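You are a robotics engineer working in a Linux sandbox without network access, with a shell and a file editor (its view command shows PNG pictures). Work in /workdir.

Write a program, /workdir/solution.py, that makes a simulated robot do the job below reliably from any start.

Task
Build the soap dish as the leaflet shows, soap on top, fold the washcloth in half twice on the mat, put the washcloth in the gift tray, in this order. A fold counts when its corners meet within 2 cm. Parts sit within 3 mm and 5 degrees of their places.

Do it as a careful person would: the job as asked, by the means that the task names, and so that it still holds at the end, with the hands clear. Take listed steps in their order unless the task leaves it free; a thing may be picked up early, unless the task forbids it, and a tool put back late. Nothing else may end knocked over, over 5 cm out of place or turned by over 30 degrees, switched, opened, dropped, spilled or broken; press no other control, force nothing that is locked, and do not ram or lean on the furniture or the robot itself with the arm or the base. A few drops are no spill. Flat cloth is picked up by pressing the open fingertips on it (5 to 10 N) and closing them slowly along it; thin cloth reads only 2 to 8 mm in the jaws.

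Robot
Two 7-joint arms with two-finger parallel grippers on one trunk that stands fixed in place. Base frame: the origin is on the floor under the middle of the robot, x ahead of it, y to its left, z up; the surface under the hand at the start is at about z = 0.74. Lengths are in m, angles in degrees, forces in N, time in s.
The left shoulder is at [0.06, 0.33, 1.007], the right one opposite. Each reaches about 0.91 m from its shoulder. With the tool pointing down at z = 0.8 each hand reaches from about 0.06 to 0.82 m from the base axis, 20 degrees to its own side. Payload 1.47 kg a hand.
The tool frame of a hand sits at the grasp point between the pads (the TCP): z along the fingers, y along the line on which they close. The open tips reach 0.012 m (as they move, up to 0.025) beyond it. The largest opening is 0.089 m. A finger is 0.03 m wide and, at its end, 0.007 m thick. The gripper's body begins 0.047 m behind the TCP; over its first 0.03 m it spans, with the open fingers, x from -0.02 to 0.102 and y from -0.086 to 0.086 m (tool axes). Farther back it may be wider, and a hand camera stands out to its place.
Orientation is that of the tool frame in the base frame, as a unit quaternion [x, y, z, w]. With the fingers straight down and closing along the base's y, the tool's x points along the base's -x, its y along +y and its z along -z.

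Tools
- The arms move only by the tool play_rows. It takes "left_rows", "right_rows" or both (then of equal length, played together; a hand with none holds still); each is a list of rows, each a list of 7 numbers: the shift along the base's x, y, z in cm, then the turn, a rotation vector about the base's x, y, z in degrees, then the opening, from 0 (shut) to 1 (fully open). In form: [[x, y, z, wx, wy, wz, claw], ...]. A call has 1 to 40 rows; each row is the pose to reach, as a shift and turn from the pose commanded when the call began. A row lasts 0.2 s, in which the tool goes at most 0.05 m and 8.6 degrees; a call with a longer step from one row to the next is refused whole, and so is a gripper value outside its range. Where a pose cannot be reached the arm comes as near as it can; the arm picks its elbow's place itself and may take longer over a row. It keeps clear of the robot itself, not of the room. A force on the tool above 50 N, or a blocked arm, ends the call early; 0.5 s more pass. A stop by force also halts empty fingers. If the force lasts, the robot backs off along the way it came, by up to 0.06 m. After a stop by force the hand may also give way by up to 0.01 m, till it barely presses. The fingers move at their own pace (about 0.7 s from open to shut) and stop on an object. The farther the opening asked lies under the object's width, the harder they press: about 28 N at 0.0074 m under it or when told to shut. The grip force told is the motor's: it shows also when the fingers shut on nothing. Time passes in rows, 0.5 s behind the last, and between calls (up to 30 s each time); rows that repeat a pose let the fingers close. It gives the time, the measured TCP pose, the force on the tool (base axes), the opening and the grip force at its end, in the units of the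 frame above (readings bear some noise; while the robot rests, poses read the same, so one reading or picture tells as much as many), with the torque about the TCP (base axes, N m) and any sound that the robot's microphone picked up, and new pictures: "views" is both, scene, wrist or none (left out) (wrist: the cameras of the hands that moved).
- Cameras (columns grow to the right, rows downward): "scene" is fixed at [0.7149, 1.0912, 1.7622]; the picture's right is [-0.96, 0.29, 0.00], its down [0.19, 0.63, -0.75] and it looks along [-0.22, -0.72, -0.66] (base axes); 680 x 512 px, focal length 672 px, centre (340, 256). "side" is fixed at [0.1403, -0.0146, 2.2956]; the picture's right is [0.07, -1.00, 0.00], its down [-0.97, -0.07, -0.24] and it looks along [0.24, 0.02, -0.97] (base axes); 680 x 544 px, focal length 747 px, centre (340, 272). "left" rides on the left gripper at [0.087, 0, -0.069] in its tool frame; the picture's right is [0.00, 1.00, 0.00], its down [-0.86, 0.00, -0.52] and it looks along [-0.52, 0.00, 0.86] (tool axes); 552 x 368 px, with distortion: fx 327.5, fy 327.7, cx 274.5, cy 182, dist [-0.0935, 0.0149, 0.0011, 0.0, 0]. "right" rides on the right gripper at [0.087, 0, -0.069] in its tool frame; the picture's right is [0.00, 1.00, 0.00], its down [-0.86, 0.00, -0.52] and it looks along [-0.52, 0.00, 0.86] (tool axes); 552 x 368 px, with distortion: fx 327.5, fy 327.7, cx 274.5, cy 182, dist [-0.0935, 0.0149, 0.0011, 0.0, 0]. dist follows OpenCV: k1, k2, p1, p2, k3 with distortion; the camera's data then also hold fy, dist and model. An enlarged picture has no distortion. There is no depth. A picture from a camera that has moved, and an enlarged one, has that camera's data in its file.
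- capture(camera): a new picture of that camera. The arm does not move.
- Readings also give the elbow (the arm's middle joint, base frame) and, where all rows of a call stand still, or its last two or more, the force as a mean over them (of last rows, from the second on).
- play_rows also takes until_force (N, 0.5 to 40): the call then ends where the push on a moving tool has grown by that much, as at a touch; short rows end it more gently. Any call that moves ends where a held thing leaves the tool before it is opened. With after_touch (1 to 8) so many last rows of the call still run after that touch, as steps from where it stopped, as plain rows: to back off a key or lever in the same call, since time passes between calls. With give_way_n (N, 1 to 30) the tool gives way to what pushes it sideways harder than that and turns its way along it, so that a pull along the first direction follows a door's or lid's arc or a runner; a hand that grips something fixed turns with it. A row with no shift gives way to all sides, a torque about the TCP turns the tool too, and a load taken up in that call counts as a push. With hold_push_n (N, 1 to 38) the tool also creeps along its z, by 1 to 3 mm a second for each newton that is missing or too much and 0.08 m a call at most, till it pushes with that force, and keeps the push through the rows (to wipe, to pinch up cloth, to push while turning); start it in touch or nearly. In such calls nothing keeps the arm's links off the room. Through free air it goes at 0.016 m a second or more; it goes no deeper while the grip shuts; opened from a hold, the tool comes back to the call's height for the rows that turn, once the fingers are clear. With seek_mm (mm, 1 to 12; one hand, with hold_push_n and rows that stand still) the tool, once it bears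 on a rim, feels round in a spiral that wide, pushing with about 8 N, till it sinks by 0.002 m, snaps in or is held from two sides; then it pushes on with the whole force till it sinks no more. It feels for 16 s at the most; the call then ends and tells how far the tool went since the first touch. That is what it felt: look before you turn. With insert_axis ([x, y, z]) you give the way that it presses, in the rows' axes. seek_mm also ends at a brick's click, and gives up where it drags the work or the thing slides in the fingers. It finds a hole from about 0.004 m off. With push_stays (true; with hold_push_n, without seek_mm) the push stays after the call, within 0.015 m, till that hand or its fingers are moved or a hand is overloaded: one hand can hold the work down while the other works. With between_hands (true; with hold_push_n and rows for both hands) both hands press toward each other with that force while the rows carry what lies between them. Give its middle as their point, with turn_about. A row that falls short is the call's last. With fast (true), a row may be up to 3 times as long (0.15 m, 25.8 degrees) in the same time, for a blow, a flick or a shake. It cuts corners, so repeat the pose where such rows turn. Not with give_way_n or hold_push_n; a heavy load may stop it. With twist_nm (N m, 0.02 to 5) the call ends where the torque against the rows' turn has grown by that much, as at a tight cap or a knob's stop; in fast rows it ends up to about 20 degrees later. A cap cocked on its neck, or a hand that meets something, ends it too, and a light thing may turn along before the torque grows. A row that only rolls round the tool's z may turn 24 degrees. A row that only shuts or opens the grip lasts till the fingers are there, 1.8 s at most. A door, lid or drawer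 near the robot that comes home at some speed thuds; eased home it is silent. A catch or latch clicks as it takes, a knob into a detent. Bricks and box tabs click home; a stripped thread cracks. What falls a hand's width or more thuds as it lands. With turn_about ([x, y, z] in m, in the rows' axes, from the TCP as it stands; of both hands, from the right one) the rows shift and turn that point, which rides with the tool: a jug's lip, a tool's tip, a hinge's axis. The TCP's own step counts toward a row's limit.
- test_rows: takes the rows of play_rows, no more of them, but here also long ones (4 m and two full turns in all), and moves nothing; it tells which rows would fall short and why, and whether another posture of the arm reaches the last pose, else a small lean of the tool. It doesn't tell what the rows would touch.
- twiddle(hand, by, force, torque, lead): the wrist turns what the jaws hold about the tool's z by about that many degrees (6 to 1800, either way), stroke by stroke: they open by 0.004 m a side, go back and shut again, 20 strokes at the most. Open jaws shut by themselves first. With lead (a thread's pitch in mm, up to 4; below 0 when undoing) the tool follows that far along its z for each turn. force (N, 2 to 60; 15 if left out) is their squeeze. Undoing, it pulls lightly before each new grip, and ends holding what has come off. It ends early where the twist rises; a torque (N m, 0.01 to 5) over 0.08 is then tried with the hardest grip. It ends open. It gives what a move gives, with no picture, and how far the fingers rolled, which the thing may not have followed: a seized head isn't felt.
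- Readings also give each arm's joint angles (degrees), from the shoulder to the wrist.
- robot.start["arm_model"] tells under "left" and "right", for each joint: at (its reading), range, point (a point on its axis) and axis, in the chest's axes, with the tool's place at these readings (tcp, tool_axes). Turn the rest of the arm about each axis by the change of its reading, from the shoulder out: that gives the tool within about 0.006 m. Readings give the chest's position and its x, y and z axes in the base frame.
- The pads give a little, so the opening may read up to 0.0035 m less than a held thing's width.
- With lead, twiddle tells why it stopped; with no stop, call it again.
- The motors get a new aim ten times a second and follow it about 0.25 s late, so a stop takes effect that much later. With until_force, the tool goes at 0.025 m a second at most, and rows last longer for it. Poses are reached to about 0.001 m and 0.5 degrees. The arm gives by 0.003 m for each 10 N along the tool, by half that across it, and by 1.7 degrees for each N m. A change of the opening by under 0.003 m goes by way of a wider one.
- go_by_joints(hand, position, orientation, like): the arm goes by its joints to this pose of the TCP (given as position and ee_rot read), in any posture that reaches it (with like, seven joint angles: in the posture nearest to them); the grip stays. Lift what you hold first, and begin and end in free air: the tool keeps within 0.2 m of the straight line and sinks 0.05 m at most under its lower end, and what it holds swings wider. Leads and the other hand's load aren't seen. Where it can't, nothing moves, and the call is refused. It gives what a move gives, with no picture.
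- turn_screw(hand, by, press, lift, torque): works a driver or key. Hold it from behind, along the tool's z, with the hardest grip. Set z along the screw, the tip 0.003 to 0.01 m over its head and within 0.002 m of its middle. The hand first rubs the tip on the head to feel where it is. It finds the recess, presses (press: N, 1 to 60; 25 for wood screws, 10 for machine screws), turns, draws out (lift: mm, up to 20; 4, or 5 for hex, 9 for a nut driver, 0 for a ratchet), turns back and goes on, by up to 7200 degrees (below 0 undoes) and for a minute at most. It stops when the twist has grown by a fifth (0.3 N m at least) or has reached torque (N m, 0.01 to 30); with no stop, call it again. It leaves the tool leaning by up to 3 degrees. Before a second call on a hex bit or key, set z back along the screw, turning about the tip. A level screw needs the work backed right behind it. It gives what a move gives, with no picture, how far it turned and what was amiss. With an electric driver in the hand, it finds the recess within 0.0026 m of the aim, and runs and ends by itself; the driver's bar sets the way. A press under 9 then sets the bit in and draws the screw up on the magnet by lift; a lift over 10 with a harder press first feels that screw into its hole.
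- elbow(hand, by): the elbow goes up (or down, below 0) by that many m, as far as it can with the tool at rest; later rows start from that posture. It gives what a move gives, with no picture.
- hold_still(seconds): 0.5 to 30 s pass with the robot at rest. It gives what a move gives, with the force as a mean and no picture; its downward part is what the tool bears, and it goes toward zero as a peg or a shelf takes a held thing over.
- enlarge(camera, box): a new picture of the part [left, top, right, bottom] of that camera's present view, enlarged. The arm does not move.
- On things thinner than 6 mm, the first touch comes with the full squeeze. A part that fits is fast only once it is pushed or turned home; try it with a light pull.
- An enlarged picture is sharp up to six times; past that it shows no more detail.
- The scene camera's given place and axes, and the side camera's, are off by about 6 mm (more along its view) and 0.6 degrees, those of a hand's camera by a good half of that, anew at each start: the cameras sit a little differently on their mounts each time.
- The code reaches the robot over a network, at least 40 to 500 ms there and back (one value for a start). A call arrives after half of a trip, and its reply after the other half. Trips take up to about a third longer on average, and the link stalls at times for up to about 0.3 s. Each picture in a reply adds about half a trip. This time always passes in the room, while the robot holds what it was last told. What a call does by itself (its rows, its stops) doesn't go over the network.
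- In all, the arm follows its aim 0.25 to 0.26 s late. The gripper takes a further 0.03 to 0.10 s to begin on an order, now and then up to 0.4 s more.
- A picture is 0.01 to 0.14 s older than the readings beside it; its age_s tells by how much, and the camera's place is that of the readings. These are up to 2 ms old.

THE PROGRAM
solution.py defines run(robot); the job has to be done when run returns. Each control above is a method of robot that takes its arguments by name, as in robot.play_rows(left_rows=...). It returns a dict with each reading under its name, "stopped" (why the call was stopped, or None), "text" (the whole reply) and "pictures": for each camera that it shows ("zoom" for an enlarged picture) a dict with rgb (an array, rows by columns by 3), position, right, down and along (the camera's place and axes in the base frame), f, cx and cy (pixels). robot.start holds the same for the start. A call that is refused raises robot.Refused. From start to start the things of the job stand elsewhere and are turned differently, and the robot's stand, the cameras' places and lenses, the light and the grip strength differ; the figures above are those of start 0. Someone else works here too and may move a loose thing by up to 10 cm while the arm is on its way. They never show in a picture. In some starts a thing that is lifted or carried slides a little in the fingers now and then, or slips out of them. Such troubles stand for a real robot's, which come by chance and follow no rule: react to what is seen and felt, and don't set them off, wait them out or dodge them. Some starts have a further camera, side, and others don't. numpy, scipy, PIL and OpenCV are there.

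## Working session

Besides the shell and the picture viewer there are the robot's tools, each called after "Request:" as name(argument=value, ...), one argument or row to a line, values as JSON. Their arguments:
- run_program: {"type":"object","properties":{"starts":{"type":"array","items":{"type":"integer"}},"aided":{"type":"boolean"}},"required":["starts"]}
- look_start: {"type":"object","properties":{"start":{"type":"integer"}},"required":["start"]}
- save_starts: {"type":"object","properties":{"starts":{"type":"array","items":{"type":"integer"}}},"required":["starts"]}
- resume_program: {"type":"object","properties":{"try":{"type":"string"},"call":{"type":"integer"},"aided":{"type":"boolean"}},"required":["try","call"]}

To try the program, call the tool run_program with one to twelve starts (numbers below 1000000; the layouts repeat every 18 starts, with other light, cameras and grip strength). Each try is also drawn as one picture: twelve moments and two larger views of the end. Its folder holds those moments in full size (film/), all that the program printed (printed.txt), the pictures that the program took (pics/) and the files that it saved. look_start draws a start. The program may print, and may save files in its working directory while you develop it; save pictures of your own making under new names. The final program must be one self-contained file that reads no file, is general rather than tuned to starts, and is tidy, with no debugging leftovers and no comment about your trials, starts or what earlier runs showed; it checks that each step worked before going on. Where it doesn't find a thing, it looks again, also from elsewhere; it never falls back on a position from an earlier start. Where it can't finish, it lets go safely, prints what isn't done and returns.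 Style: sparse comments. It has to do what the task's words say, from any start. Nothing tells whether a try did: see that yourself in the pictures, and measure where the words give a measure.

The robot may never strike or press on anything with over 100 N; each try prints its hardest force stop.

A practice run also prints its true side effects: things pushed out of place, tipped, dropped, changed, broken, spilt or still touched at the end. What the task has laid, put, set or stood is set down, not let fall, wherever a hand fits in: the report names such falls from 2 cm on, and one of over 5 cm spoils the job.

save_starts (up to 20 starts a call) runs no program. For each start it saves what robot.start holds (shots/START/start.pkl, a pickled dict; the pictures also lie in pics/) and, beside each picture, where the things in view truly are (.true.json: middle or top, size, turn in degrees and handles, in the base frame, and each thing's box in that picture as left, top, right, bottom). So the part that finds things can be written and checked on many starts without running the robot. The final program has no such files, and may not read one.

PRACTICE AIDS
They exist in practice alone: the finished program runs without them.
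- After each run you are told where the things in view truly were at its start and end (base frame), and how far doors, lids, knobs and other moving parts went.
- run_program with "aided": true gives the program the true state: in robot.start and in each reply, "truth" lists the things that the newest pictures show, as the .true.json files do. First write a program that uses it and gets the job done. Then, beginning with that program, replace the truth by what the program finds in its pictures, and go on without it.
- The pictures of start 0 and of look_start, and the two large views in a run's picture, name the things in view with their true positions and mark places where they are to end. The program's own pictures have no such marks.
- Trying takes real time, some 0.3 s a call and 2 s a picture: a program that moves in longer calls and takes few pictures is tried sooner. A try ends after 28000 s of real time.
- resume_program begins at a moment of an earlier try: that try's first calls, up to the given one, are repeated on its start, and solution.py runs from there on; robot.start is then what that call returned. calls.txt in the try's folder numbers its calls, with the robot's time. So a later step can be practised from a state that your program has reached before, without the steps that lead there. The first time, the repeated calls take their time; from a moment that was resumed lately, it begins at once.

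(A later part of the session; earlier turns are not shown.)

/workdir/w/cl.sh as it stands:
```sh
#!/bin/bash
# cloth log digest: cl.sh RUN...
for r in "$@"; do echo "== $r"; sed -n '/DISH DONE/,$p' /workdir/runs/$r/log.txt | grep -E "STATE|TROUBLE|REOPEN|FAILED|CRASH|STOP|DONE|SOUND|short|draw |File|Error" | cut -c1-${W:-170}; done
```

Request:
run_program(
  starts=[21,22,25,27,29,31,32,35],
  aided=true,
)

```text
start 21: the program ran to its end; ended at 791 s after 344 calls; force stops 0; side effects: none; picture: runs/071_start21/film.png
truly, at the start (base frame, m): slat middle [0.627, 0.439, 0.748], turned 64.0 degrees; slat middle [0.562, 0.363, 0.748], turned -126.0 degrees; slat middle [0.773, -0.042, 0.75], turned -89.0 degrees; slat middle [0.473, -0.013, 0.75], turned -16.0 degrees; slat middle [0.513, 0.186, 0.748], turned -63.0 degrees; slat middle [0.658, -0.179, 0.75], turned -57.0 degrees; orange soap middle [0.608, -0.532, 0.757], turned -25.0 degrees; washcloth middle [0.76, 0.27, 0.759], its own corners [[0.769, 0.268, 0.742], [0.789, 0.147, 0.743], [0.661, 0.332, 0.743], [0.835, 0.406, 0.744]], 38% lying open; mat top [0.662, -0.09, 0.742], turned 90.0 degrees; gift tray inside top [0.608, -0.532, 0.744], turned 163.0 degrees; soap dish middle [0.655, -0.374, 0.752], turned -17.0 degrees; gift tray middle [0.626, -0.471, 0.752], turned -17.0 degrees
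truly, at the end (base frame, m): slat middle [0.596, -0.356, 0.761], turned -16.0 degrees; slat middle [0.621, -0.364, 0.761], turned 164.0 degrees; slat middle [0.67, -0.379, 0.761], turned -16.0 degrees; slat middle [0.695, -0.385, 0.761], turned -16.0 degrees; slat middle [0.646, -0.371, 0.761], turned 164.0 degrees; slat middle [0.72, -0.392, 0.761], turned -16.0 degrees; orange soap middle [0.658, -0.375, 0.783], turned -17.0 degrees; washcloth middle [0.59, -0.53, 0.756], its own corners [[0.508, -0.58, 0.767], [0.515, -0.587, 0.747], [0.513, -0.597, 0.752], [0.507, -0.594, 0.758]], 26% lying open; mat top [0.662, -0.09, 0.742], turned 90.0 degrees; gift tray inside top [0.608, -0.532, 0.744], turned 163.0 degrees; brown soap bar middle [0.28, -0.818, 1.139], turned 89.0 degrees; gift tray middle [0.626, -0.471, 0.752], turned -17.0 degrees; soap dish middle [0.658, -0.375, 0.752], turned -16.0 degrees
All done.

start 22: the program ran to its end; ended at 987 s after 482 calls; force stops 0; side effects: none; picture: runs/071_start22/film.png
truly, at the start (base frame, m): slat middle [0.553, 0.496, 0.748], turned 40.0 degrees; slat middle [0.441, 0.139, 0.75], turned -25.0 degrees; slat middle [0.474, 0.274, 0.748], turned 64.0 degrees; slat middle [0.612, 0.173, 0.75], turned -104.0 degrees; slat middle [0.469, 0.007, 0.75], turned 129.0 degrees; slat middle [0.464, 0.436, 0.748], turned -29.0 degrees; orange soap middle [0.52, -0.305, 0.758], turned -142.0 degrees; washcloth middle [0.608, 0.37, 0.759], its own corners [[0.618, 0.374, 0.743], [0.663, 0.256, 0.743], [0.494, 0.413, 0.743], [0.653, 0.512, 0.744]], 37% lying open; mat top [0.562, 0.01, 0.742], turned 90.0 degrees; gift tray inside top [0.52, -0.305, 0.745], turned 46.0 degrees; gift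 tray middle [0.566, -0.35, 0.753], turned -134.0 degrees
truly, at the end (base frame, m): slat middle [0.682, -0.378, 0.762], turned -135.0 degrees; slat middle [0.627, -0.433, 0.762], turned -135.0 degrees; slat middle [0.645, -0.415, 0.762], turned -135.0 degrees; slat middle [0.608, -0.451, 0.762], turned 45.0 degrees; slat middle [0.59, -0.47, 0.762], turned 45.0 degrees; slat middle [0.663, -0.396, 0.762], turned 45.0 degrees; orange soap middle [0.637, -0.424, 0.783], turned -135.0 degrees; washcloth middle [0.512, -0.296, 0.758], its own corners [[0.531, -0.193, 0.762], [0.53, -0.195, 0.754], [0.531, -0.203, 0.749], [0.521, -0.199, 0.77]], 26% lying open; mat top [0.562, 0.01, 0.742], turned 90.0 degrees; gift tray inside top [0.52, -0.305, 0.745], turned 46.0 degrees; gift tray middle [0.566, -0.35, 0.753], turned -134.0 degrees; soap dish middle [0.636, -0.424, 0.752], turned -135.0 degrees; brown soap bar middle [0.18, -0.719, 1.139], turned 89.0 degrees; brown soap bar middle [0.116, -0.709, 1.139], turned 93.0 degrees
All done.

start 25: the program ran to its end; ended at 1390 s after 615 calls; force stops 0; side effects: none; picture: runs/071_start25/film.png
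truly, at the start (base frame, m): slat middle [0.396, 0.01, 0.75], turned -87.0 degrees; slat middle [0.424, 0.045, 0.75], turned 81.0 degrees; slat middle [0.489, 0.108, 0.748], turned 72.0 degrees; slat middle [0.452, -0.14, 0.75], turned 162.0 degrees; slat middle [0.597, -0.057, 0.75], turned -14.0 degrees; slat middle [0.508, -0.175, 0.75], turned 177.0 degrees; orange soap middle [0.475, -0.371, 0.758], turned -102.0 degrees; washcloth middle [0.593, 0.228, 0.758], its own corners [[0.607, 0.231, 0.743], [0.669, 0.124, 0.743], [0.475, 0.243, 0.743], [0.61, 0.382, 0.745]], 38% lying open; mat top [0.562, -0.14, 0.742], turned 90.0 degrees; gift tray inside top [0.475, -0.371, 0.745], turned 86.0 degrees; gift tray middle [0.539, -0.375, 0.753], turned -94.0 degrees; soap dish middle [0.64, -0.382, 0.753], turned -94.0 degrees
truly, at the end (base frame, m): slat middle [0.641, -0.368, 0.763], turned -94.0 degrees; slat middle [0.642, -0.343, 0.763], turned 86.0 degrees; slat middle [0.643, -0.316, 0.763], turned 87.0 degrees; slat middle [0.637, -0.421, 0.762], turned 86.0 degrees; slat middle [0.639, -0.395, 0.763], turned -94.0 degrees; slat middle [0.636, -0.446, 0.762], turned 87.0 degrees; orange soap middle [0.641, -0.382, 0.784], turned -93.0 degrees; washcloth middle [0.559, -0.145, 0.754], its own corners [[0.477, -0.213, 0.751], [0.481, -0.205, 0.745], [0.488, -0.195, 0.764], [0.481, -0.21, 0.757]], 27% lying open; mat top [0.562, -0.14, 0.742], turned 90.0 degrees; gift tray inside top [0.476, -0.371, 0.745], turned 86.0 degrees; gift tray middle [0.539, -0.375, 0.753], turned -94.0 degrees; soap dish middle [0.64, -0.381, 0.753], turned -94.0 degrees
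Stopped, as the washcloth does not come out right. Not done: folding the washcloth and laying it in the tray; the last check of the dish.

start 27: the program ran to its end; ended at 505 s after 260 calls; force stops 0; side effects: none; picture: runs/071_start27/film.png
truly, at the start (base frame, m): slat middle [0.438, 0.538, 0.748], turned -152.0 degrees; slat middle [0.557, 0.126, 0.75], turned 116.0 degrees; slat middle [0.393, 0.214, 0.75], turned -122.0 degrees; slat middle [0.506, 0.336, 0.748], turned 18.0 degrees; slat middle [0.41, 0.358, 0.748], turned -165.0 degrees; slat middle [0.569, 0.007, 0.75], turned -110.0 degrees; orange soap middle [0.6, -0.339, 0.758], turned 24.0 degrees; washcloth middle [0.66, 0.376, 0.759], its own corners [[0.662, 0.377, 0.742], [0.693, 0.263, 0.743], [0.569, 0.432, 0.743], [0.734, 0.499, 0.744]], 35% lying open; mat top [0.562, 0.06, 0.742], turned 90.0 degrees; gift tray inside top [0.6, -0.339, 0.745], turned -148.0 degrees; soap dish middle [0.512, -0.2, 0.754], turned 32.0 degrees; gift tray middle [0.566, -0.285, 0.753], turned 32.0 degrees
truly, at the end (base frame, m): slat middle [0.46, -0.232, 0.762], turned -149.0 degrees; slat middle [0.548, -0.177, 0.763], turned 31.0 degrees; slat middle [0.526, -0.19, 0.763], turned -149.0 degrees; slat middle [0.503, -0.204, 0.763], turned 31.0 degrees; slat middle [0.482, -0.218, 0.762], turned -149.0 degrees; slat middle [0.57, -0.163, 0.764], turned -149.0 degrees; orange soap middle [0.515, -0.199, 0.784], turned 31.0 degrees; washcloth middle [0.589, -0.332, 0.759], its own corners [[0.483, -0.318, 0.759], [0.489, -0.313, 0.751], [0.498, -0.31, 0.747], [0.492, -0.312, 0.767]], 26% lying open; mat top [0.562, 0.06, 0.742], turned 90.0 degrees; gift tray inside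 top [0.6, -0.339, 0.745], turned -148.0 degrees; gift tray middle [0.566, -0.285, 0.753], turned 32.0 degrees; soap dish middle [0.515, -0.197, 0.753], turned 31.0 degrees; brown soap bar middle [0.18, -0.669, 1.139], turned 89.0 degrees; brown soap bar middle [0.116, -0.659, 1.139], turned 93.0 degrees
All done.

start 29: the program ran to its end; ended at 837 s after 375 calls; force stops 0; side effects: none; picture: runs/071_start29/film.png
truly, at the start (base frame, m): slat middle [0.558, -0.026, 0.75], turned 67.0 degrees; slat middle [0.646, 0.043, 0.748], turned -90.0 degrees; slat middle [0.657, -0.236, 0.75], turned 24.0 degrees; slat middle [0.564, 0.11, 0.748], turned -124.0 degrees; slat middle [0.568, -0.233, 0.75], turned -88.0 degrees; slat middle [0.779, -0.146, 0.75], turned 150.0 degrees; orange soap middle [0.61, -0.465, 0.757], turned 175.0 degrees; washcloth middle [0.68, 0.247, 0.761], its own corners [[0.685, 0.243, 0.742], [0.744, 0.148, 0.744], [0.57, 0.264, 0.743], [0.711, 0.385, 0.744]], 32% lying open; mat top [0.662, -0.14, 0.742], turned 90.0 degrees; gift tray inside top [0.61, -0.465, 0.744], turned 3.0 degrees; gift tray middle [0.614, -0.529, 0.752], turned -177.0 degrees; soap dish middle [0.62, -0.63, 0.752], turned -177.0 degrees
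truly, at the end (base frame, m): slat middle [0.619, -0.629, 0.761], turned 4.0 degrees; slat middle [0.593, -0.631, 0.761], turned -176.0 degrees; slat middle [0.697, -0.623, 0.761], turned 4.0 degrees; slat middle [0.567, -0.633, 0.761], turned -176.0 degrees; slat middle [0.67, -0.626, 0.761], turned -176.0 degrees; slat middle [0.645, -0.627, 0.761], turned -176.0 degrees; orange soap middle [0.633, -0.629, 0.783], turned -175.0 degrees; washcloth middle [0.602, -0.475, 0.76], its own corners [[0.54, -0.558, 0.758], [0.544, -0.56, 0.747], [0.56, -0.554, 0.747], [0.537, -0.541, 0.769]], 24% lying open; mat top [0.662, -0.14, 0.742], turned 90.0 degrees; gift tray inside top [0.612, -0.465, 0.744], turned 4.0 degrees; gift tray middle [0.615, -0.529, 0.752], turned -176.0 degrees; brown soap bar middle [0.28, -0.868, 1.139], turned 89.0 degrees; soap dish middle [0.632, -0.628, 0.752], turned -176.0 degrees; brown soap bar middle [0.216, -0.859, 1.139], turned 93.0 degrees; brown soap bar middle [0.152, -0.873, 1.139], turned 90.0 degrees
All done.

start 31: the program ran to its end; ended at 1012 s after 455 calls; force stops 0; side effects: washcloth is still touched; picture: runs/071_start31/film.png
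truly, at the start (base frame, m): slat middle [0.374, 0.263, 0.748], turned 137.0 degrees; slat middle [0.509, -0.058, 0.75], turned -22.0 degrees; slat middle [0.449, 0.158, 0.748], turned -155.0 degrees; slat middle [0.493, 0.459, 0.748], turned -68.0 degrees; slat middle [0.344, 0.163, 0.748], turned 38.0 degrees; slat middle [0.408, -0.131, 0.75], turned -163.0 degrees; orange soap middle [0.516, -0.415, 0.757], turned 156.0 degrees; washcloth middle [0.556, 0.247, 0.76], its own corners [[0.563, 0.243, 0.743], [0.61, 0.142, 0.743], [0.457, 0.269, 0.743], [0.599, 0.388, 0.744]], 32% lying open; mat top [0.512, -0.09, 0.742], turned 90.0 degrees; gift tray inside top [0.516, -0.415, 0.744], turned -16.0 degrees
truly, at the end (base frame, m): slat middle [0.448, -0.569, 0.761], turned -16.0 degrees; slat middle [0.524, -0.59, 0.761], turned -16.0 degrees; slat middle [0.499, -0.583, 0.761], turned 164.0 degrees; slat middle [0.424, -0.561, 0.761], turned 164.0 degrees; slat middle [0.474, -0.576, 0.761], turned -16.0 degrees; slat middle [0.549, -0.597, 0.761], turned 164.0 degrees; orange soap middle [0.488, -0.579, 0.783], turned 164.0 degrees; washcloth middle [0.454, -0.218, 1.165], its own corners [[0.419, -0.264, 1.147], [0.486, -0.191, 1.001], [0.459, -0.177, 1.029], [0.377, -0.218, 1.215]], 15% lying open; mat top [0.512, -0.09, 0.742], turned 90.0 degrees; gift tray inside top [0.517, -0.416, 0.744], turned -15.0 degrees
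Stopped, as the washcloth does not come out right. Not done: folding the washcloth and laying it in the tray; the last check of the dish.
The hands are not parked, as an arm was held up with the washcloth.

start 32: the program ran to its end; ended at 1420 s after 597 calls; force stops 0; side effects: none; picture: runs/071_start32/film.png
truly, at the start (base frame, m): slat middle [0.428, 0.034, 0.748], turned 19.0 degrees; slat middle [0.404, 0.186, 0.748], turned 148.0 degrees; slat middle [0.597, -0.317, 0.75], turned 1.0 degrees; slat middle [0.324, -0.222, 0.75], turned -11.0 degrees; slat middle [0.46, -0.049, 0.748], turned 99.0 degrees; slat middle [0.354, -0.309, 0.75], turned -107.0 degrees; orange soap middle [0.428, -0.718, 0.757], turned -5.0 degrees; washcloth middle [0.601, 0.023, 0.759], its own corners [[0.616, 0.023, 0.743], [0.67, -0.079, 0.743], [0.486, 0.044, 0.743], [0.611, 0.181, 0.744]], 37% lying open; mat top [0.512, -0.29, 0.742], turned 90.0 degrees; gift tray inside top [0.428, -0.718, 0.744], turned -177.0 degrees; soap dish middle [0.418, -0.553, 0.752], turned 3.0 degrees; gift tray middle [0.424, -0.654, 0.752], turned 3.0 degrees; leaflet middle [0.844, -0.404, 0.873], turned -90.0 degrees
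truly, at the end (base frame, m): slat middle [0.381, -0.557, 0.761], turned 3.0 degrees; slat middle [0.355, -0.558, 0.761], turned 3.0 degrees; slat middle [0.46, -0.551, 0.761], turned 3.0 degrees; slat middle [0.433, -0.553, 0.761], turned 3.0 degrees; slat middle [0.408, -0.555, 0.761], turned 3.0 degrees; slat middle [0.486, -0.55, 0.761], turned -177.0 degrees; orange soap middle [0.421, -0.555, 0.783], turned 4.0 degrees; washcloth middle [0.462, -0.279, 0.748], its own corners [[0.373, -0.415, 0.745], [0.372, -0.413, 0.756], [0.423, -0.121, 0.75], [0.424, -0.126, 0.745]], 51% lying open; mat top [0.512, -0.29, 0.742], turned 90.0 degrees; gift tray inside top [0.429, -0.718, 0.744], turned -177.0 degrees; gift tray middle [0.425, -0.654, 0.752], turned 3.0 degrees; soap dish middle [0.42, -0.554, 0.752], turned 3.0 degrees
Stopped, as the washcloth does not come out right. Not done: folding the washcloth and laying it in the tray; the last check of the dish.

start 35: the program ran to its end; ended at 626 s after 311 calls; force stops 0; side effects: none; picture: runs/071_start35/film.png
truly, at the start (base frame, m): slat middle [0.591, 0.194, 0.75], turned -110.0 degrees; slat middle [0.472, 0.403, 0.748], turned -17.0 degrees; slat middle [0.464, 0.13, 0.75], turned 46.0 degrees; slat middle [0.556, -0.015, 0.75], turned -128.0 degrees; slat middle [0.397, 0.309, 0.748], turned 157.0 degrees; slat middle [0.385, 0.039, 0.75], turned -44.0 degrees; orange soap middle [0.652, -0.287, 0.758], turned 69.0 degrees; washcloth middle [0.606, 0.347, 0.76], its own corners [[0.613, 0.344, 0.743], [0.66, 0.242, 0.743], [0.507, 0.369, 0.743], [0.649, 0.488, 0.744]], 32% lying open; mat top [0.562, 0.01, 0.742], turned 90.0 degrees; gift tray inside top [0.652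, -0.287, 0.745], turned -103.0 degrees; soap dish middle [0.492, -0.249, 0.753], turned 77.0 degrees; gift tray middle [0.59, -0.272, 0.753], turned 77.0 degrees
truly, at the end (base frame, m): slat middle [0.497, -0.229, 0.763], turned 79.0 degrees; slat middle [0.509, -0.178, 0.763], turned 79.0 degrees; slat middle [0.492, -0.254, 0.763], turned 79.0 degrees; slat middle [0.482, -0.306, 0.762], turned -102.0 degrees; slat middle [0.503, -0.204, 0.763], turned -102.0 degrees; slat middle [0.487, -0.28, 0.762], turned -101.0 degrees; orange soap middle [0.497, -0.242, 0.784], turned 79.0 degrees; washcloth middle [0.657, -0.273, 0.761], its own corners [[0.597, -0.195, 0.77], [0.587, -0.195, 0.758], [0.583, -0.203, 0.753], [0.596, -0.206, 0.749]], 25% lying open; mat top [0.562, 0.01, 0.742], turned 90.0 degrees; gift tray inside top [0.653, -0.286, 0.745], turned -103.0 degrees; soap dish middle [0.495, -0.242, 0.753], turned 78.0 degrees; gift tray middle [0.59, -0.271, 0.753], turned 77.0 degrees
All done.
```

```bash
cd /workdir; W=150 w/cl.sh 071_start{21,22,27,29,35} | sed 's/order \[[^]]*\] //'
```

```text
== 071_start21
#161 t322 DISH DONE
#163 t328 STATE 0 False 
#163 t328 REOPEN 0 the washcloth does not have its due shape
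#169 t340 STOP stopped in row 6 (left hand): the held thing left the tool; the commanded pose is now the measured one
#173 t352 STATE 0 False 
#173 t352 REOPEN 0 the washcloth does not have its due shape
#181 t374 STOP stopped in row 3 (right hand): the held thing left the tool; the commanded pose is now the measured one
#181 t374 TROUBLE the washcloth slipped out of the fingers
#187 t385 STATE 0 False 
#187 t385 REOPEN 0 the washcloth does not have its due shape
#195 t407 STOP stopped in row 3 (left hand): the held thing left the tool; the commanded pose is now the measured one
#195 t407 TROUBLE the washcloth slipped out of the fingers
#201 t418 STATE 0 False 
#201 t418 REOPEN 0 the washcloth does not have its due shape
#226 t479 STATE 0 False 
#226 t479 REOPEN 0 the washcloth does not have its due shape
#235 t496 STOP stopped in row 6 (right hand): the held thing left the tool; the commanded pose is now the measured one
#236 t498 STOP stopped in row 8 (left hand): the held thing left the tool; the commanded pose is now the measured one
#236 t498 TROUBLE the washcloth slipped out of the fingers
#245 t524 STATE 0 False 
#245 t524 REOPEN 0 the washcloth does not have its due shape
#247 t529 short [left] None [[P<573.5,118.2,860.3 y6.2 l-0.1,-1.0> P<576.2,113.4,868.0 y6.0 l0.0,0.0> [8.1 23.4 15.7 105.5 -6.6 51.8 -147.2]]]
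#266 t581 STATE 0 False 
#266 t581 REOPEN 0 the washcloth does not have its due shape
#286 t630 STATE 0 True 
#297 t673 STATE 1 True top-bottom (-1,1) (1,1)
#316 t714 STATE 2 True along [0, 4, 6, -9] across [0, 1, -1, 0] z [5, 10, 17, 26] xy 15 xyz 23
#325 t740 STATE 2 True along [0, 7, 9, -7] across [0, -8, -12, -17] z [-13, -4, 3, 13] xy 18 xyz 32
#338 t781 STATE 2 True along [0, 10, 8, -6] across [0, -1, -7, -8] z [7, 12, 18, 27] xy 18 xyz 23
#338 t781 STEP DONE
#339 t783 STEP DONE
#339 t783 ALL DONE
== 071_start22
#195 t348 DISH DONE
#197 t352 STATE 0 False 
#197 t352 REOPEN 0 the washcloth does not have its due shape
#208 t376 STATE 0 False 
#208 t376 REOPEN 0 the washcloth does not have its due shape
#214 t393 STOP stopped in row 3 (right hand): the held thing left the tool; the commanded pose is now the measured one
#214 t393 TROUBLE the washcloth slipped out of the fingers
#220 t402 STATE 0 False 
#220 t402 REOPEN 0 the washcloth does not have its due shape
#226 t423 STOP stopped in row 18 (right hand): the held thing left the tool; the commanded pose is now the measured one
#226 t423 TROUBLE the washcloth slipped out of the fingers
#232 t431 STATE 0 False 
#232 t431 REOPEN 0 the washcloth does not have its due shape
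#246 t451 TROUBLE the fingers missed the washcloth's edge
#252 t461 STATE 0 False 
#252 t461 REOPEN 0 the washcloth does not have its due shape
#262 t489 STATE 0 False 
#262 t489 REOPEN 0 the washcloth does not have its due shape
#283 t538 STATE 0 False 
#283 t538 REOPEN 0 the washcloth does not have its due shape
#303 t587 STATE 0 True 
#318 t628 STATE 1 True top-bottom (-3,1) (-2,0)
#333 t656 STATE 2 True along [0, 7, 7, -7] across [0, -3, -6, -1] z [5, 8, 21, 27] xy 15 xyz 24
#340 t671 STATE 2 True along [0, 9, 9, -5] across [0, -7, -14, -9] z [3, 3, 17, 24] xy 16 xyz 25
#347 t684 STATE 2 False along [0, 8, 4, -11] across [0, -4, -22, -24] z [-20, -23, -19, -14] xy 28 xyz 29
#347 t684 REOPEN 2 the washcloth does not have its due shape
#356 t707 STATE 0 False 
#356 t707 REOPEN 0 the washcloth does not have its due shape
#371 t748 STATE 0 False 
#371 t748 REOPEN 0 the washcloth does not have its due shape
#391 t792 STATE 0 False 
#391 t792 REOPEN 0 the washcloth does not have its due shape
#413 t838 STATE 0 True 
#424 t873 STATE 1 True top-bottom (0,-6) (-2,-5)
#430 t886 TROUBLE the fingers did not take both layers flat
#437 t896 STATE 1 True top-bottom (-1,1) (-2,-5)
#453 t923 STATE 2 True along [0, 0, 0, -11] across [0, -2, 0, 4] z [5, 11, 20, 27] xy 12 xyz 25
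#460 t939 STATE 2 True along [0, 0, 1, -11] across [0, -8, -10, -9] z [-9, -2, 9, 18] xy 14 xyz 31
#476 t979 STATE 2 True along [0, 4, 6, -6] across [0, -7, -8, -9] z [9, 14, 22, 30] xy 12 xyz 24
#476 t979 STEP DONE
#477 t981 STEP DONE
#477 t981 ALL DONE
== 071_start27
#157 t276 DISH DONE
#159 t280 STATE 0 False 
#159 t280 REOPEN 0 the washcloth does not have its due shape
#173 t311 STATE 0 False 
#173 t311 REOPEN 0 the washcloth does not have its due shape
#193 t356 STATE 0 True 
#204 t391 STATE 1 True top-bottom (-3,-3) (-2,-1)
#221 t420 short [left] None [[P<434.5,-99.5,841.9 y169.7 l6.3,34.3> P<450.3,46.1,962.3 y144.0 l18.8,-13.6> [-113.1 -50.1 166 66.8 -13.1 89.6 48.1]]]
#222 t421 short [left] None [[P<434.5,-99.5,841.7 y169.7 l6.3,34.3> P<450.3,46.1,962.3 y144.0 l18.8,-13.6> [-113.1 -50.1 166 66.8 -13.1 89.6 48.1]]]
#225 t427 STATE 2 True along [0, 1, 11, 1] across [0, -2, -4, -2] z [5, 11, 16, 25] xy 12 xyz 20
#234 t448 STATE 2 True along [0, 3, 12, 1] across [0, -11, -12, -13] z [3, 8, 14, 21] xy 17 xyz 22
#240 t461 STATE 2 True along [0, 3, 11, 0] across [0, -12, -18, -19] z [-20, -18, -12, -3] xy 21 xyz 26
#254 t497 STATE 2 True along [0, 9, 17, 6] across [0, -3, -2, -2] z [7, 11, 19, 27] xy 17 xyz 21
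#254 t497 STEP DONE
#255 t499 STEP DONE
#255 t499 ALL DONE
== 071_start29
#147 t291 DISH DONE
#149 t296 STATE 0 False 
#149 t296 REOPEN 0 the washcloth does not have its due shape
#156 t308 STOP stopped in row 6 (left hand): the held thing left the tool; the commanded pose is now the measured one
#161 t321 STATE 0 False 
#161 t321 REOPEN 0 the washcloth does not have its due shape
#170 t344 TROUBLE the fingers did not pinch up the washcloth
#177 t356 STATE 0 False 
#177 t356 REOPEN 0 the washcloth does not have its due shape
#183 t374 STOP stopped in row 3 (right hand): the held thing left the tool; the commanded pose is now the measured one
#183 t374 TROUBLE the washcloth slipped out of the fingers
#190 t385 STATE 0 False 
#190 t385 REOPEN 0 the washcloth does not have its due shape
#204 t420 STATE 0 False 
#204 t420 REOPEN 0 the washcloth does not have its due shape
#216 t453 STATE 0 False 
#216 t453 REOPEN 0 the washcloth does not have its due shape
#237 t506 STATE 0 True 
#249 t545 STATE 1 True top-bottom (-3,3) (0,2)
#266 t578 STATE 2 True along [0, 15, 18, 11] across [0, -1, -2, 0] z [5, 12, 18, 28] xy 18 xyz 26
#266 t578 REOPEN 2 the folded washcloth cannot be got to the table's edge
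#277 t606 STATE 0 False 
#277 t606 REOPEN 0 the washcloth does not have its due shape
#298 t654 STATE 0 False 
#298 t654 REOPEN 0 the washcloth does not have its due shape
#318 t700 STATE 0 True 
#331 t740 STATE 1 True top-bottom (-1,-3) (-5,-5)
#348 t774 STATE 2 True along [0, 4, -2, -18] across [0, -3, -8, -4] z [5, 9, 17, 28] xy 22 xyz 30
#356 t792 STATE 2 True along [0, 3, -2, -19] across [0, -9, -17, -17] z [-8, -3, 5, 18] xy 26 xyz 36
#369 t828 STATE 2 True along [0, 4, 2, -15] across [0, -17, -20, -22] z [7, 7, 18, 29] xy 26 xyz 34
#369 t828 STEP DONE
#370 t830 STEP DONE
#370 t830 ALL DONE
== 071_start35
#189 t345 DISH DONE
#191 t349 STATE 0 False 
#191 t349 REOPEN 0 the washcloth does not have its due shape
#203 t372 STATE 0 False 
#203 t372 REOPEN 0 the washcloth does not have its due shape
#225 t425 STATE 0 False 
#225 t425 REOPEN 0 the washcloth does not have its due shape
#235 t441 STOP stopped in row 6 (left hand): the held thing left the tool; the commanded pose is now the measured one
#244 t467 STATE 0 True 
#255 t505 STATE 1 True top-bottom (-2,4) (-2,4)
#272 t536 STATE 2 True along [0, 8, 7, -6] across [0, -3, -5, -4] z [5, 10, 16, 27] xy 14 xyz 23
#274 t542 short [right] None [[P<584.3,-64.8,799.3 y162.9 l0.2,-0.5> P<589.9,-62.1,806.9 y162.8 l0.0,0.0> [16.1 34.6 12.8 98.5 -10.4 48 50.7]]]
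#283 t561 STATE 2 True along [0, 8, 7, -6] across [0, -8, -10, -11] z [-2, 5, 11, 22] xy 14 xyz 27
#291 t580 STATE 2 True along [0, 10, 9, -4] across [0, -9, -11, -13] z [-8, 0, 6, 19] xy 15 xyz 30
#305 t618 STATE 2 True along [0, 13, 10, 0] across [0, -2, -10, -11] z [9, 13, 18, 30] xy 16 xyz 24
#305 t618 STEP DONE
#306 t620 STEP DONE
#306 t620 ALL DONE
```

```bash
cd /workdir && W=130 w/cl.sh 071_start{25,31,32} | sed 's/order \[[^]]*\] //'
```

```text
== 071_start25
#130 t253 DISH DONE
#132 t258 STATE 0 False 
#132 t258 REOPEN 0 the washcloth does not have its due shape
#141 t275 TROUBLE the fingers missed the washcloth's edge
#147 t287 STATE 0 False 
#147 t287 REOPEN 0 the washcloth does not have its due shape
#148 t289 short [left] None [[P<493.6,274.4,869.9 y125.9 l-0.3,0.3> P<497.4,263.5,868.0 y-234.3 l-0.0,0.0> [25.2 1.8 -17.9 132.1 0
#156 t308 STATE 0 False 
#156 t308 REOPEN 0 the washcloth does not have its due shape
#157 t311 short [right] None [[P<476.2,-153.1,862.6 y-154.5 l0.2,-0.2> P<469.6,-154.1,870.0 y-154.8 l-0.0,-0.0> [17.5 5 5.6 129.6 
#174 t350 STATE 0 False 
#174 t350 REOPEN 0 the washcloth does not have its due shape
#179 t367 TROUBLE the fingers did not pinch up the washcloth
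#185 t377 STATE 0 False 
#185 t377 REOPEN 0 the washcloth does not have its due shape
#186 t380 short [right] None [[P<665.9,-237.9,864.9 y44.3 l-0.0,0.1> P<671.6,-232.4,870.0 y44.4 l0.0,0.0> [3.7 33.3 6.3 88.1 -4 58
#200 t415 STATE 0 False 
#200 t415 REOPEN 0 the washcloth does not have its due shape
#206 t435 STOP stopped in row 10 (left hand): the held thing left the tool; the commanded pose is now the measured one
#206 t435 TROUBLE the washcloth slipped out of the fingers
#216 t459 STATE 0 False 
#216 t459 REOPEN 0 the washcloth does not have its due shape
#233 t504 STATE 0 False 
#233 t504 REOPEN 0 the washcloth does not have its due shape
#257 t556 STATE 0 True 
#268 t591 STATE 1 True top-bottom (-2,1) (-4,-0)
#275 t609 STOP stopped in row 11 (right hand): the held thing left the tool; the commanded pose is now the measured one
#276 t611 TROUBLE the fingers did not take both layers flat
#283 t624 STATE 1 True top-bottom (-3,-1) (-4,-0)
#300 t659 STATE 2 True along [0, 2, 1, -12] across [0, -4, -3, 1] z [5, 11, 17, 22] xy 15 xyz 21
#309 t686 STATE 2 False along [0, 11, 9, -7] across [0, -11, -19, -23] z [3, 5, 11, 17] xy 24 xyz 28
#309 t686 REOPEN 2 the washcloth does not have its due shape
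#321 t718 STATE 0 False 
#321 t718 REOPEN 0 the washcloth does not have its due shape
#330 t747 STATE 0 False 
#330 t747 REOPEN 0 the washcloth does not have its due shape
#355 t800 STATE 0 True 
#367 t839 STATE 1 True top-bottom (-3,-1) (-1,-1)
#374 t859 TROUBLE the fingers did not take both layers flat
#381 t871 STATE 1 True top-bottom (-4,-1) (-1,-1)
#389 t890 TROUBLE the fingers did not take both layers flat
#396 t902 STATE 1 True top-bottom (-1,0) (-1,-1)
#404 t921 TROUBLE the fingers did not take both layers flat
#411 t933 STATE 1 True top-bottom (-4,3) (-1,-1)
#413 t942 short [right] None [[P<539.5,81.2,865.7 y172.0 l-0.6,-0.6> P<541.3,80.4,875.0 y-188.1 l-0.0,0.0> [25.4 39.6 21.3 80.1 -1
#430 t972 STATE 2 True along [0, 6, 6, -8] across [0, -1, 1, 6] z [5, 11, 17, 24] xy 16 xyz 21
#430 t972 REOPEN 2 the folded washcloth cannot be got to the table's edge
#446 t1014 STATE 0 False 
#446 t1014 REOPEN 0 the washcloth does not have its due shape
#467 t1060 STATE 0 False 
#467 t1060 REOPEN 0 the washcloth does not have its due shape
#486 t1102 STATE 0 False 
#486 t1102 REOPEN 0 the washcloth does not have its due shape
#504 t1146 STATE 0 False 
#504 t1146 REOPEN 0 the washcloth does not have its due shape
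#524 t1191 STATE 0 False 
#524 t1191 REOPEN 0 the washcloth does not have its due shape
#543 t1234 STATE 0 False 
#543 t1234 REOPEN 0 the washcloth does not have its due shape
#563 t1278 STATE 0 True 
#576 t1318 STATE 1 True top-bottom (-5,-1) (-1,1)
#587 t1341 TROUBLE the fingers did not take both layers flat
#594 t1353 STATE 1 True top-bottom (-4,2) (-2,0)
#610 t1384 FAILED the washcloth does not come out right
== 071_start31
#132 t297 DISH DONE
#134 t302 STATE 0 False 
#134 t302 REOPEN 0 the washcloth does not have its due shape
#143 t326 STATE 0 False 
#143 t326 REOPEN 0 the washcloth does not have its due shape
#170 t392 STATE 0 False 
#170 t392 REOPEN 0 the washcloth does not have its due shape
#191 t443 STATE 0 True 
#204 t484 STATE 1 True top-bottom (-1,-6) (-4,-7)
#222 t525 STATE 2 False along [0, 0, 0, -219] across [0, -2, -1, -44] z [5, 10, 17, 7] xy 223 xyz 223
#222 t525 REOPEN 2 the washcloth does not have its due shape
#242 t574 STATE 0 False 
#242 t574 REOPEN 0 the washcloth does not have its due shape
#268 t638 STATE 0 False 
#268 t638 REOPEN 0 the washcloth does not have its due shape
#291 t695 STATE 0 False 
#291 t695 REOPEN 0 the washcloth does not have its due shape
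#312 t746 STATE 0 True 
#325 t790 STATE 1 True top-bottom (-1,-6) (-4,-5)
#345 t834 STATE 2 True along [0, -1, 1, -15] across [0, -4, 0, 1] z [5, 11, 18, 25] xy 16 xyz 25
#356 t864 STATE 2 False along [0, 5, 7, -12] across [0, -8, -13, -17] z [4, 9, 15, 24] xy 20 xyz 28
#356 t864 REOPEN 2 the washcloth does not have its due shape
#365 t896 draw None [[P<423.4,-222.1,1171.4 y22.8 l0.3,-0.3> P<432.0,129.9,783.0 y360.0 l0.0,0.0> [-156.8 15.9 175 99.5 -1.8 96.2 
#365 t896 TROUBLE an arm was held up with the washcloth
#370 t903 draw None [[P<425.1,-224.1,1195.1 y21.8 l-0.1,0.3> P<432.0,129.9,783.0 y360.0 l0.0,0.0> [-154.8 13.9 172.7 93.4 -1.4 100
#370 t903 TROUBLE an arm was held up with the washcloth
#375 t910 draw None [[P<425.5,-224.7,1218.9 y21.8 l-0.1,0.3> P<432.0,129.9,783.0 y360.0 l0.0,0.0> [-158.4 11.6 175.3 87 -0.6 104.6
#375 t910 TROUBLE an arm was held up with the washcloth
#380 t917 draw None [[P<426.3,-225.8,1244.1 y21.4 l0.1,-0.1> P<432.0,129.9,783.0 y360.0 l0.0,0.0> [-156.1 8.9 173.4 79.6 -1.3 109.
#380 t917 TROUBLE an arm was held up with the washcloth
#385 t924 draw None [[P<427.1,-225.2,1266.0 y21.0 l-0.5,-0.1> P<432.0,129.9,783.0 y360.0 l0.0,0.0> [-154 5.2 171 71.2 -0.8 114.5 1
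#385 t924 TROUBLE an arm was held up with the washcloth
#390 t930 draw None [[P<428.1,-229.2,1284.8 y20.0 l0.2,-0.1> P<432.0,129.9,783.0 y360.0 l0.0,0.0> [-151.8 2.8 168.1 64.7 -0.8 117.
#390 t930 TROUBLE an arm was held up with the washcloth
#395 t937 draw None [[P<428.1,-228.8,1302.5 y18.9 l-0.2,-0.0> P<432.0,129.9,783.0 y360.0 l0.0,0.0> [-149.8 -1.8 164.3 55.3 0.6 123
#395 t937 TROUBLE an arm was held up with the washcloth
#400 t944 draw None [[P<428.0,-228.4,1331.8 y18.5 l-0.0,0.2> P<432.0,129.9,783.0 y360.0 l0.0,0.0> [-147.9 -20.5 134.7 22.2 23.5 14
#400 t944 TROUBLE an arm was held up with the washcloth
#405 t950 draw None [[P<428.2,-229.7,1331.6 y18.6 l-0.0,0.1> P<432.0,129.9,783.0 y360.0 l0.0,0.0> [-150.1 -21.5 135.5 20 24.7 141.
#405 t950 TROUBLE an arm was held up with the washcloth
#410 t956 draw None [[P<427.7,-229.5,1332.0 y18.6 l-0.0,0.1> P<432.0,129.9,783.0 y360.0 l0.0,0.0> [-149.2 -20.9 135.5 21.1 23.8 14
#410 t956 TROUBLE an arm was held up with the washcloth
#415 t962 draw None [[P<427.6,-229.8,1332.2 y18.6 l-0.0,0.1> P<432.0,129.9,783.0 y360.0 l0.0,0.0> [-147.8 -20.1 135.4 22.7 22.5 14
#415 t962 TROUBLE an arm was held up with the washcloth
#420 t968 draw None [[P<427.6,-229.8,1332.2 y18.6 l-0.0,0.1> P<432.0,129.9,783.0 y360.0 l0.0,0.0> [-147.8 -20.1 135.4 22.7 22.5 14
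#420 t968 TROUBLE an arm was held up with the washcloth
#425 t975 draw None [[P<427.6,-229.8,1332.2 y18.6 l-0.0,0.1> P<432.0,129.9,783.0 y360.0 l0.0,0.0> [-147.8 -20.1 135.5 22.7 22.5 14
#425 t975 TROUBLE an arm was held up with the washcloth
#430 t981 draw None [[P<427.6,-229.8,1332.2 y18.6 l-0.0,0.1> P<432.0,129.9,783.0 y360.0 l0.0,0.0> [-147.9 -20.1 135.6 22.7 22.4 14
#430 t981 TROUBLE an arm was held up with the washcloth
#435 t987 draw None [[P<427.6,-229.8,1332.2 y18.6 l-0.0,0.1> P<432.0,129.9,783.0 y360.0 l0.0,0.0> [-147.9 -20.1 135.6 22.7 22.4 14
#435 t987 TROUBLE an arm was held up with the washcloth
#440 t993 draw None [[P<427.6,-229.8,1332.2 y18.6 l-0.0,0.1> P<432.0,129.9,783.0 y360.0 l0.0,0.0> [-147.9 -20.1 135.7 22.8 22.4 14
#440 t993 TROUBLE an arm was held up with the washcloth
#445 t999 draw None [[P<427.6,-229.8,1332.2 y18.6 l-0.0,0.1> P<432.0,129.9,783.0 y360.0 l0.0,0.0> [-147.9 -20.1 135.7 22.8 22.3 14
#445 t999 TROUBLE an arm was held up with the washcloth
#450 t1005 draw None [[P<427.6,-229.8,1332.2 y18.6 l-0.0,0.1> P<432.0,129.9,783.0 y360.0 l0.0,0.0> [-147.9 -20.1 135.7 22.8 22.3 1
#450 t1005 TROUBLE an arm was held up with the washcloth
#450 t1005 FAILED the washcloth does not come out right
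#455 t1012 draw None [[P<427.6,-229.8,1332.2 y18.6 l-0.0,0.1> P<432.0,129.9,783.0 y360.0 l0.0,0.0> [-147.9 -20.1 135.8 22.8 22.3 1
== 071_start32
#134 t263 DISH DONE
#136 t269 STATE 0 False 
#136 t269 REOPEN 0 the washcloth does not have its due shape
#151 t316 STATE 0 False 
#151 t316 REOPEN 0 the washcloth does not have its due shape
#171 t364 STATE 0 True 
#184 t407 STATE 1 True top-bottom (-2,1) (-1,3)
#199 t437 STATE 2 True along [0, 8, 16, 5] across [0, -1, 0, 2] z [5, 9, 13, 24] xy 16 xyz 20
#206 t454 STATE 2 False along [0, 11, 0, -9] across [0, -5, -49, -53] z [5, 19, 6, 3] xy 54 xyz 55
#206 t454 REOPEN 2 the washcloth does not have its due shape
#216 t483 STATE 0 False 
#216 t483 REOPEN 0 the washcloth does not have its due shape
#235 t530 STATE 0 False 
#235 t530 REOPEN 0 the washcloth does not have its due shape
#254 t582 STATE 0 False 
#254 t582 REOPEN 0 the washcloth does not have its due shape
#276 t630 STATE 0 False 
#276 t630 REOPEN 0 the washcloth does not have its due shape
#298 t679 STATE 0 True 
#311 t722 STATE 1 True top-bottom (-2,1) (-1,4)
#328 t755 STATE 2 True along [0, 10, 9, 0] across [0, -2, -4, -2] z [5, 10, 15, 25] xy 10 xyz 20
#338 t776 STATE 2 True along [0, 7, 7, -4] across [0, -14, -18, -19] z [3, 3, 8, 20] xy 19 xyz 26
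#338 t776 REOPEN 2 the folded washcloth cannot be got to the table's edge
#348 t804 STATE 0 False 
#348 t804 REOPEN 0 the washcloth does not have its due shape
#349 t807 short [left] None [[P<546.2,48.8,866.4 y74.9 l0.6,-0.1> P<550.0,44.5,875.0 y75.1 l0.0,0.0> [11 24.5 21.7 103.7 -11.3 53.
#359 t827 STATE 0 False 
#359 t827 REOPEN 0 the washcloth does not have its due shape
#362 t835 short [right] None [[P<404.8,-199.1,869.3 y161.6 l-0.0,-0.2> P<412.7,-201.4,875.0 y-198.5 l-0.0,0.0> [-129.9 12.2 150.8 
#373 t864 STATE 0 False 
#373 t864 REOPEN 0 the washcloth does not have its due shape
#393 t910 STATE 0 False 
#393 t910 REOPEN 0 the washcloth does not have its due shape
#400 t930 STOP stopped in row 3 (left hand): the held thing left the tool; the commanded pose is now the measured one
#400 t930 TROUBLE the washcloth slipped out of the fingers
#406 t939 STATE 0 False 
#406 t939 REOPEN 0 the washcloth does not have its due shape
#412 t958 TROUBLE the fingers did not pinch up the washcloth
#418 t969 STATE 0 False 
#418 t969 REOPEN 0 the washcloth does not have its due shape
#436 t1013 STATE 0 False 
#436 t1013 REOPEN 0 the washcloth does not have its due shape
#441 t1032 TROUBLE the fingers did not pinch up the washcloth
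#447 t1044 STATE 0 False 
#447 t1044 REOPEN 0 the washcloth does not have its due shape
#468 t1098 STATE 0 False 
#468 t1098 REOPEN 0 the washcloth does not have its due shape
#486 t1146 STATE 0 True 
#499 t1191 STATE 1 True top-bottom (-2,-3) (-2,-0)
#517 t1226 STATE 2 True along [0, 3, 4, -9] across [0, -2, -1, 1] z [5, 10, 16, 29] xy 13 xyz 26
#525 t1244 STATE 2 False along [0, 10, 12, -3] across [0, -11, -15, -26] z [5, 7, 12, 24] xy 26 xyz 32
#525 t1244 REOPEN 2 the washcloth does not have its due shape
#534 t1272 STATE 0 False 
#534 t1272 REOPEN 0 the washcloth does not have its due shape
#551 t1315 STATE 0 False 
#551 t1315 REOPEN 0 the washcloth does not have its due shape
#579 t1373 STATE 0 True 
#590 t1409 FAILED the washcloth does not come out right
```

```bash
cd /workdir && cat w/pics.py; for s in 21 22 25 27 29 31 32 35; do echo "== $s"; grep -E "push |clamp |sides 2" runs/071_start$s/log.txt | cut -c1-170; done
```

```text
exec(open('/workdir/w/lib.py').read())
# pics.py run cols width n n n | a-b
run=glob.glob(f'/workdir/runs/{sys.argv[1]}')[0]; S=shots(run); N=[]
for a in sys.argv[4:]:
    N+=[n for n in S if int(a.split('-')[0])<=n<=int(a.split('-')[-1])]
ims=[label(cv2.imread(f),f"{n} {os.path.basename(f)[4:-4]}") for n in N for f in sorted(glob.glob(f'{run}/pics/{S[n][1]}_*.png'))]
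sheet(ims,int(sys.argv[2]),int(sys.argv[3]))
== 21
#316 t714 sides 2 [0.146 0.154 0.147 0.149] 0.9508
#316 t714 clamp [[0.532 -0.2011] -177.8 -0.09228] 2.191
#320 t725 push right P<701.9,-151.0,756.9 y182.2 l0.0,0.0> P<546.8,-149.2,756.9 y171.2 l0.0,0.0> 0.002125
#325 t740 sides 2 [0.14 0.145 0.145 0.139] 0.9202
#325 t740 clamp [[0.4206 -0.1814] 175.2 0.01866] -4.833
#338 t781 sides 2 [0.155 0.147 0.147 0.151] 0.9181
== 22
#333 t656 sides 2 [0.155 0.157 0.144 0.143] 0.9329
#333 t656 clamp [[0.4271 0.1419] 178.1 -0.0867] -1.899
#337 t663 push left P<603.6,89.3,756.9 y178.1 l0.0,0.0> P<454.1,87.0,756.9 y189.0 l0.0,0.0> 0.002025
#340 t671 sides 2 [0.147 0.152 0.143 0.128] 0.9529
#340 t671 clamp [[0.3405 0.1491] 170.3 -0.002077] -9.672
#344 t678 push left P<504.7,80.5,756.9 y170.3 l0.0,0.0> P<438.3,91.1,756.9 y176.7 l0.0,0.0> 0.001825
#347 t684 sides 2 [0.124 0.122 0.126 0.135] 0.8777
#453 t923 sides 2 [0.149 0.15 0.149 0.144] 0.9394
#453 t923 clamp [[0.4355 0.1354] 175.5 -0.09594] -4.466
#457 t930 push left P<606.7,81.3,756.9 y175.5 l0.0,0.0> P<449.5,85.7,756.9 y186.5 l0.0,0.0> 0.001925
#460 t939 sides 2 [0.145 0.147 0.146 0.141] 0.9492
#460 t939 clamp [[0.3205 0.1205] -178.9 0.02018] 1.116
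#476 t979 sides 2 [0.152 0.142 0.153 0.151] 0.9279
== 25
#300 t659 sides 2 [0.148 0.152 0.146 0.145] 0.9361
#300 t659 clamp [[0.4847 -0.1797] 173.9 -0.1458] -6.055
#304 t670 push right P<660.5,-160.8,756.9 y173.9 l0.0,0.0> P<448.4,-142.3,756.9 y171.2 l0.0,0.0> 0.001825
#309 t686 sides 2 [0.145 0.144 0.142 0.121] 0.9129
#430 t972 sides 2 [0.148 0.155 0.148 0.147] 0.9558
#430 t972 clamp [[0.4835 -0.1917] 175 -0.144] -4.963
== 27
#225 t427 sides 2 [0.151 0.158 0.154 0.147] 0.9384
#225 t427 clamp [[0.4037 -0.03305] 174.8 -0.0644] -5.195
#230 t437 push right P<586.9,-3.6,756.9 y174.8 l0.0,0.0> P<455.7,7.3,756.9 y170.8 l0.0,0.0> 0.001725
#234 t448 sides 2 [0.144 0.155 0.153 0.147] 0.9512
#234 t448 clamp [[0.332 -0.02035] 171.8 0.006821] -8.16
#237 t454 push left P<515.1,1.8,756.9 y171.8 l0.0,0.0> P<455.4,10.0,756.9 y167.5 l0.0,0.0> 0.001825
#240 t461 sides 2 [0.136 0.148 0.139 0.139] 0.9326
#240 t461 clamp [[0.3116 0.003624] 168.3 0.02683] -11.74
#254 t497 sides 2 [0.153 0.141 0.151 0.149] 0.9184
== 29
#266 t578 sides 2 [0.148 0.158 0.15 0.143] 0.941
#266 t578 clamp [[0.5328 -0.2685] -175.4 -0.09458] 4.649
#348 t774 sides 2 [0.148 0.153 0.152 0.147] 0.9501
#348 t774 clamp [[0.5292 -0.2537] -177.2 -0.09015] 2.776
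#353 t783 push right P<704.4,-204.3,756.9 y182.8 l0.0,0.0> P<551.8,-204.1,756.9 y171.8 l0.0,0.0> 0.001825
#356 t792 sides 2 [0.142 0.144 0.135 0.14] 0.9588
#356 t792 clamp [[0.4174 -0.2296] 176.7 0.02196] -3.267
#369 t828 sides 2 [0.152 0.144 0.144 0.143] 0.9181
== 31
#345 t834 sides 2 [0.149 0.154 0.148 0.148] 0.9322
#345 t834 clamp [[0.3841 0.0343] 178.2 -0.09343] -1.83
#350 t847 push right P<556.0,-14.0,756.9 y178.2 l0.0,0.0> P<399.8,-16.4,756.9 y188.9 l0.0,0.0> 0.002225
#356 t864 sides 2 [0.135 0.143 0.143 0.119] 0.8888
== 32
#199 t437 sides 2 [0.148 0.16 0.148 0.147] 0.9451
#199 t437 clamp [[0.4216 -0.1291] 155.8 -0.1499] -14.16
#203 t444 push right P<579.0,-219.6,756.9 y165.8 l0.0,0.0> P<386.6,-181.2,756.9 y176.8 l0.0,0.0> 0.002025
#328 t755 sides 2 [0.153 0.155 0.148 0.145] 0.9459
#328 t755 clamp [[0.4131 -0.136] 156 -0.1403] -14.05
#335 t766 push right P<578.0,-219.0,756.9 y166.0 l0.0,0.0> P<393.2,-182.5,756.9 y177.0 l0.0,0.0> 0.001725
#338 t776 sides 2 [0.151 0.143 0.14 0.136] 0.9397
#338 t776 clamp [[0.291 -0.1074] 151.7 -0.007798] -18.34
#517 t1226 sides 2 [0.148 0.158 0.147 0.148] 0.9466
#517 t1226 clamp [[0.4177 -0.1406] 155.9 -0.1453] -14.06
#522 t1234 push right P<577.0,-225.3,756.9 y165.9 l0.0,0.0> P<387.9,-187.9,756.9 y176.9 l0.0,0.0> 0.001925
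#525 t1244 sides 2 [0.136 0.14 0.14 0.127] 0.8778
== 35
#272 t536 sides 2 [0.147 0.157 0.155 0.148] 0.9558
#272 t536 clamp [[0.4055 -0.05041] 162.8 -0.07218] -17.19
#279 t549 push right P<589.9,-62.1,756.9 y162.8 l0.0,0.0> P<457.0,-27.6,756.9 y163.4 l0.0,0.0> 0.001525
#283 t561 sides 2 [0.144 0.154 0.154 0.148] 0.9478
#283 t561 clamp [[0.3248 -0.02579] 160.2 0.01172] -19.83
#287 t570 push right P<507.6,-41.3,756.9 y160.2 l0.0,0.0> P<455.7,-22.8,756.9 y155.8 l0.0,0.0> 0.001825
#291 t580 sides 2 [0.145 0.151 0.153 0.146] 0.9432
#291 t580 clamp [[0.3189 -0.01729] 157.5 0.01761] -22.51
#305 t618 sides 2 [0.151 0.144 0.145 0.145] 0.9009
```

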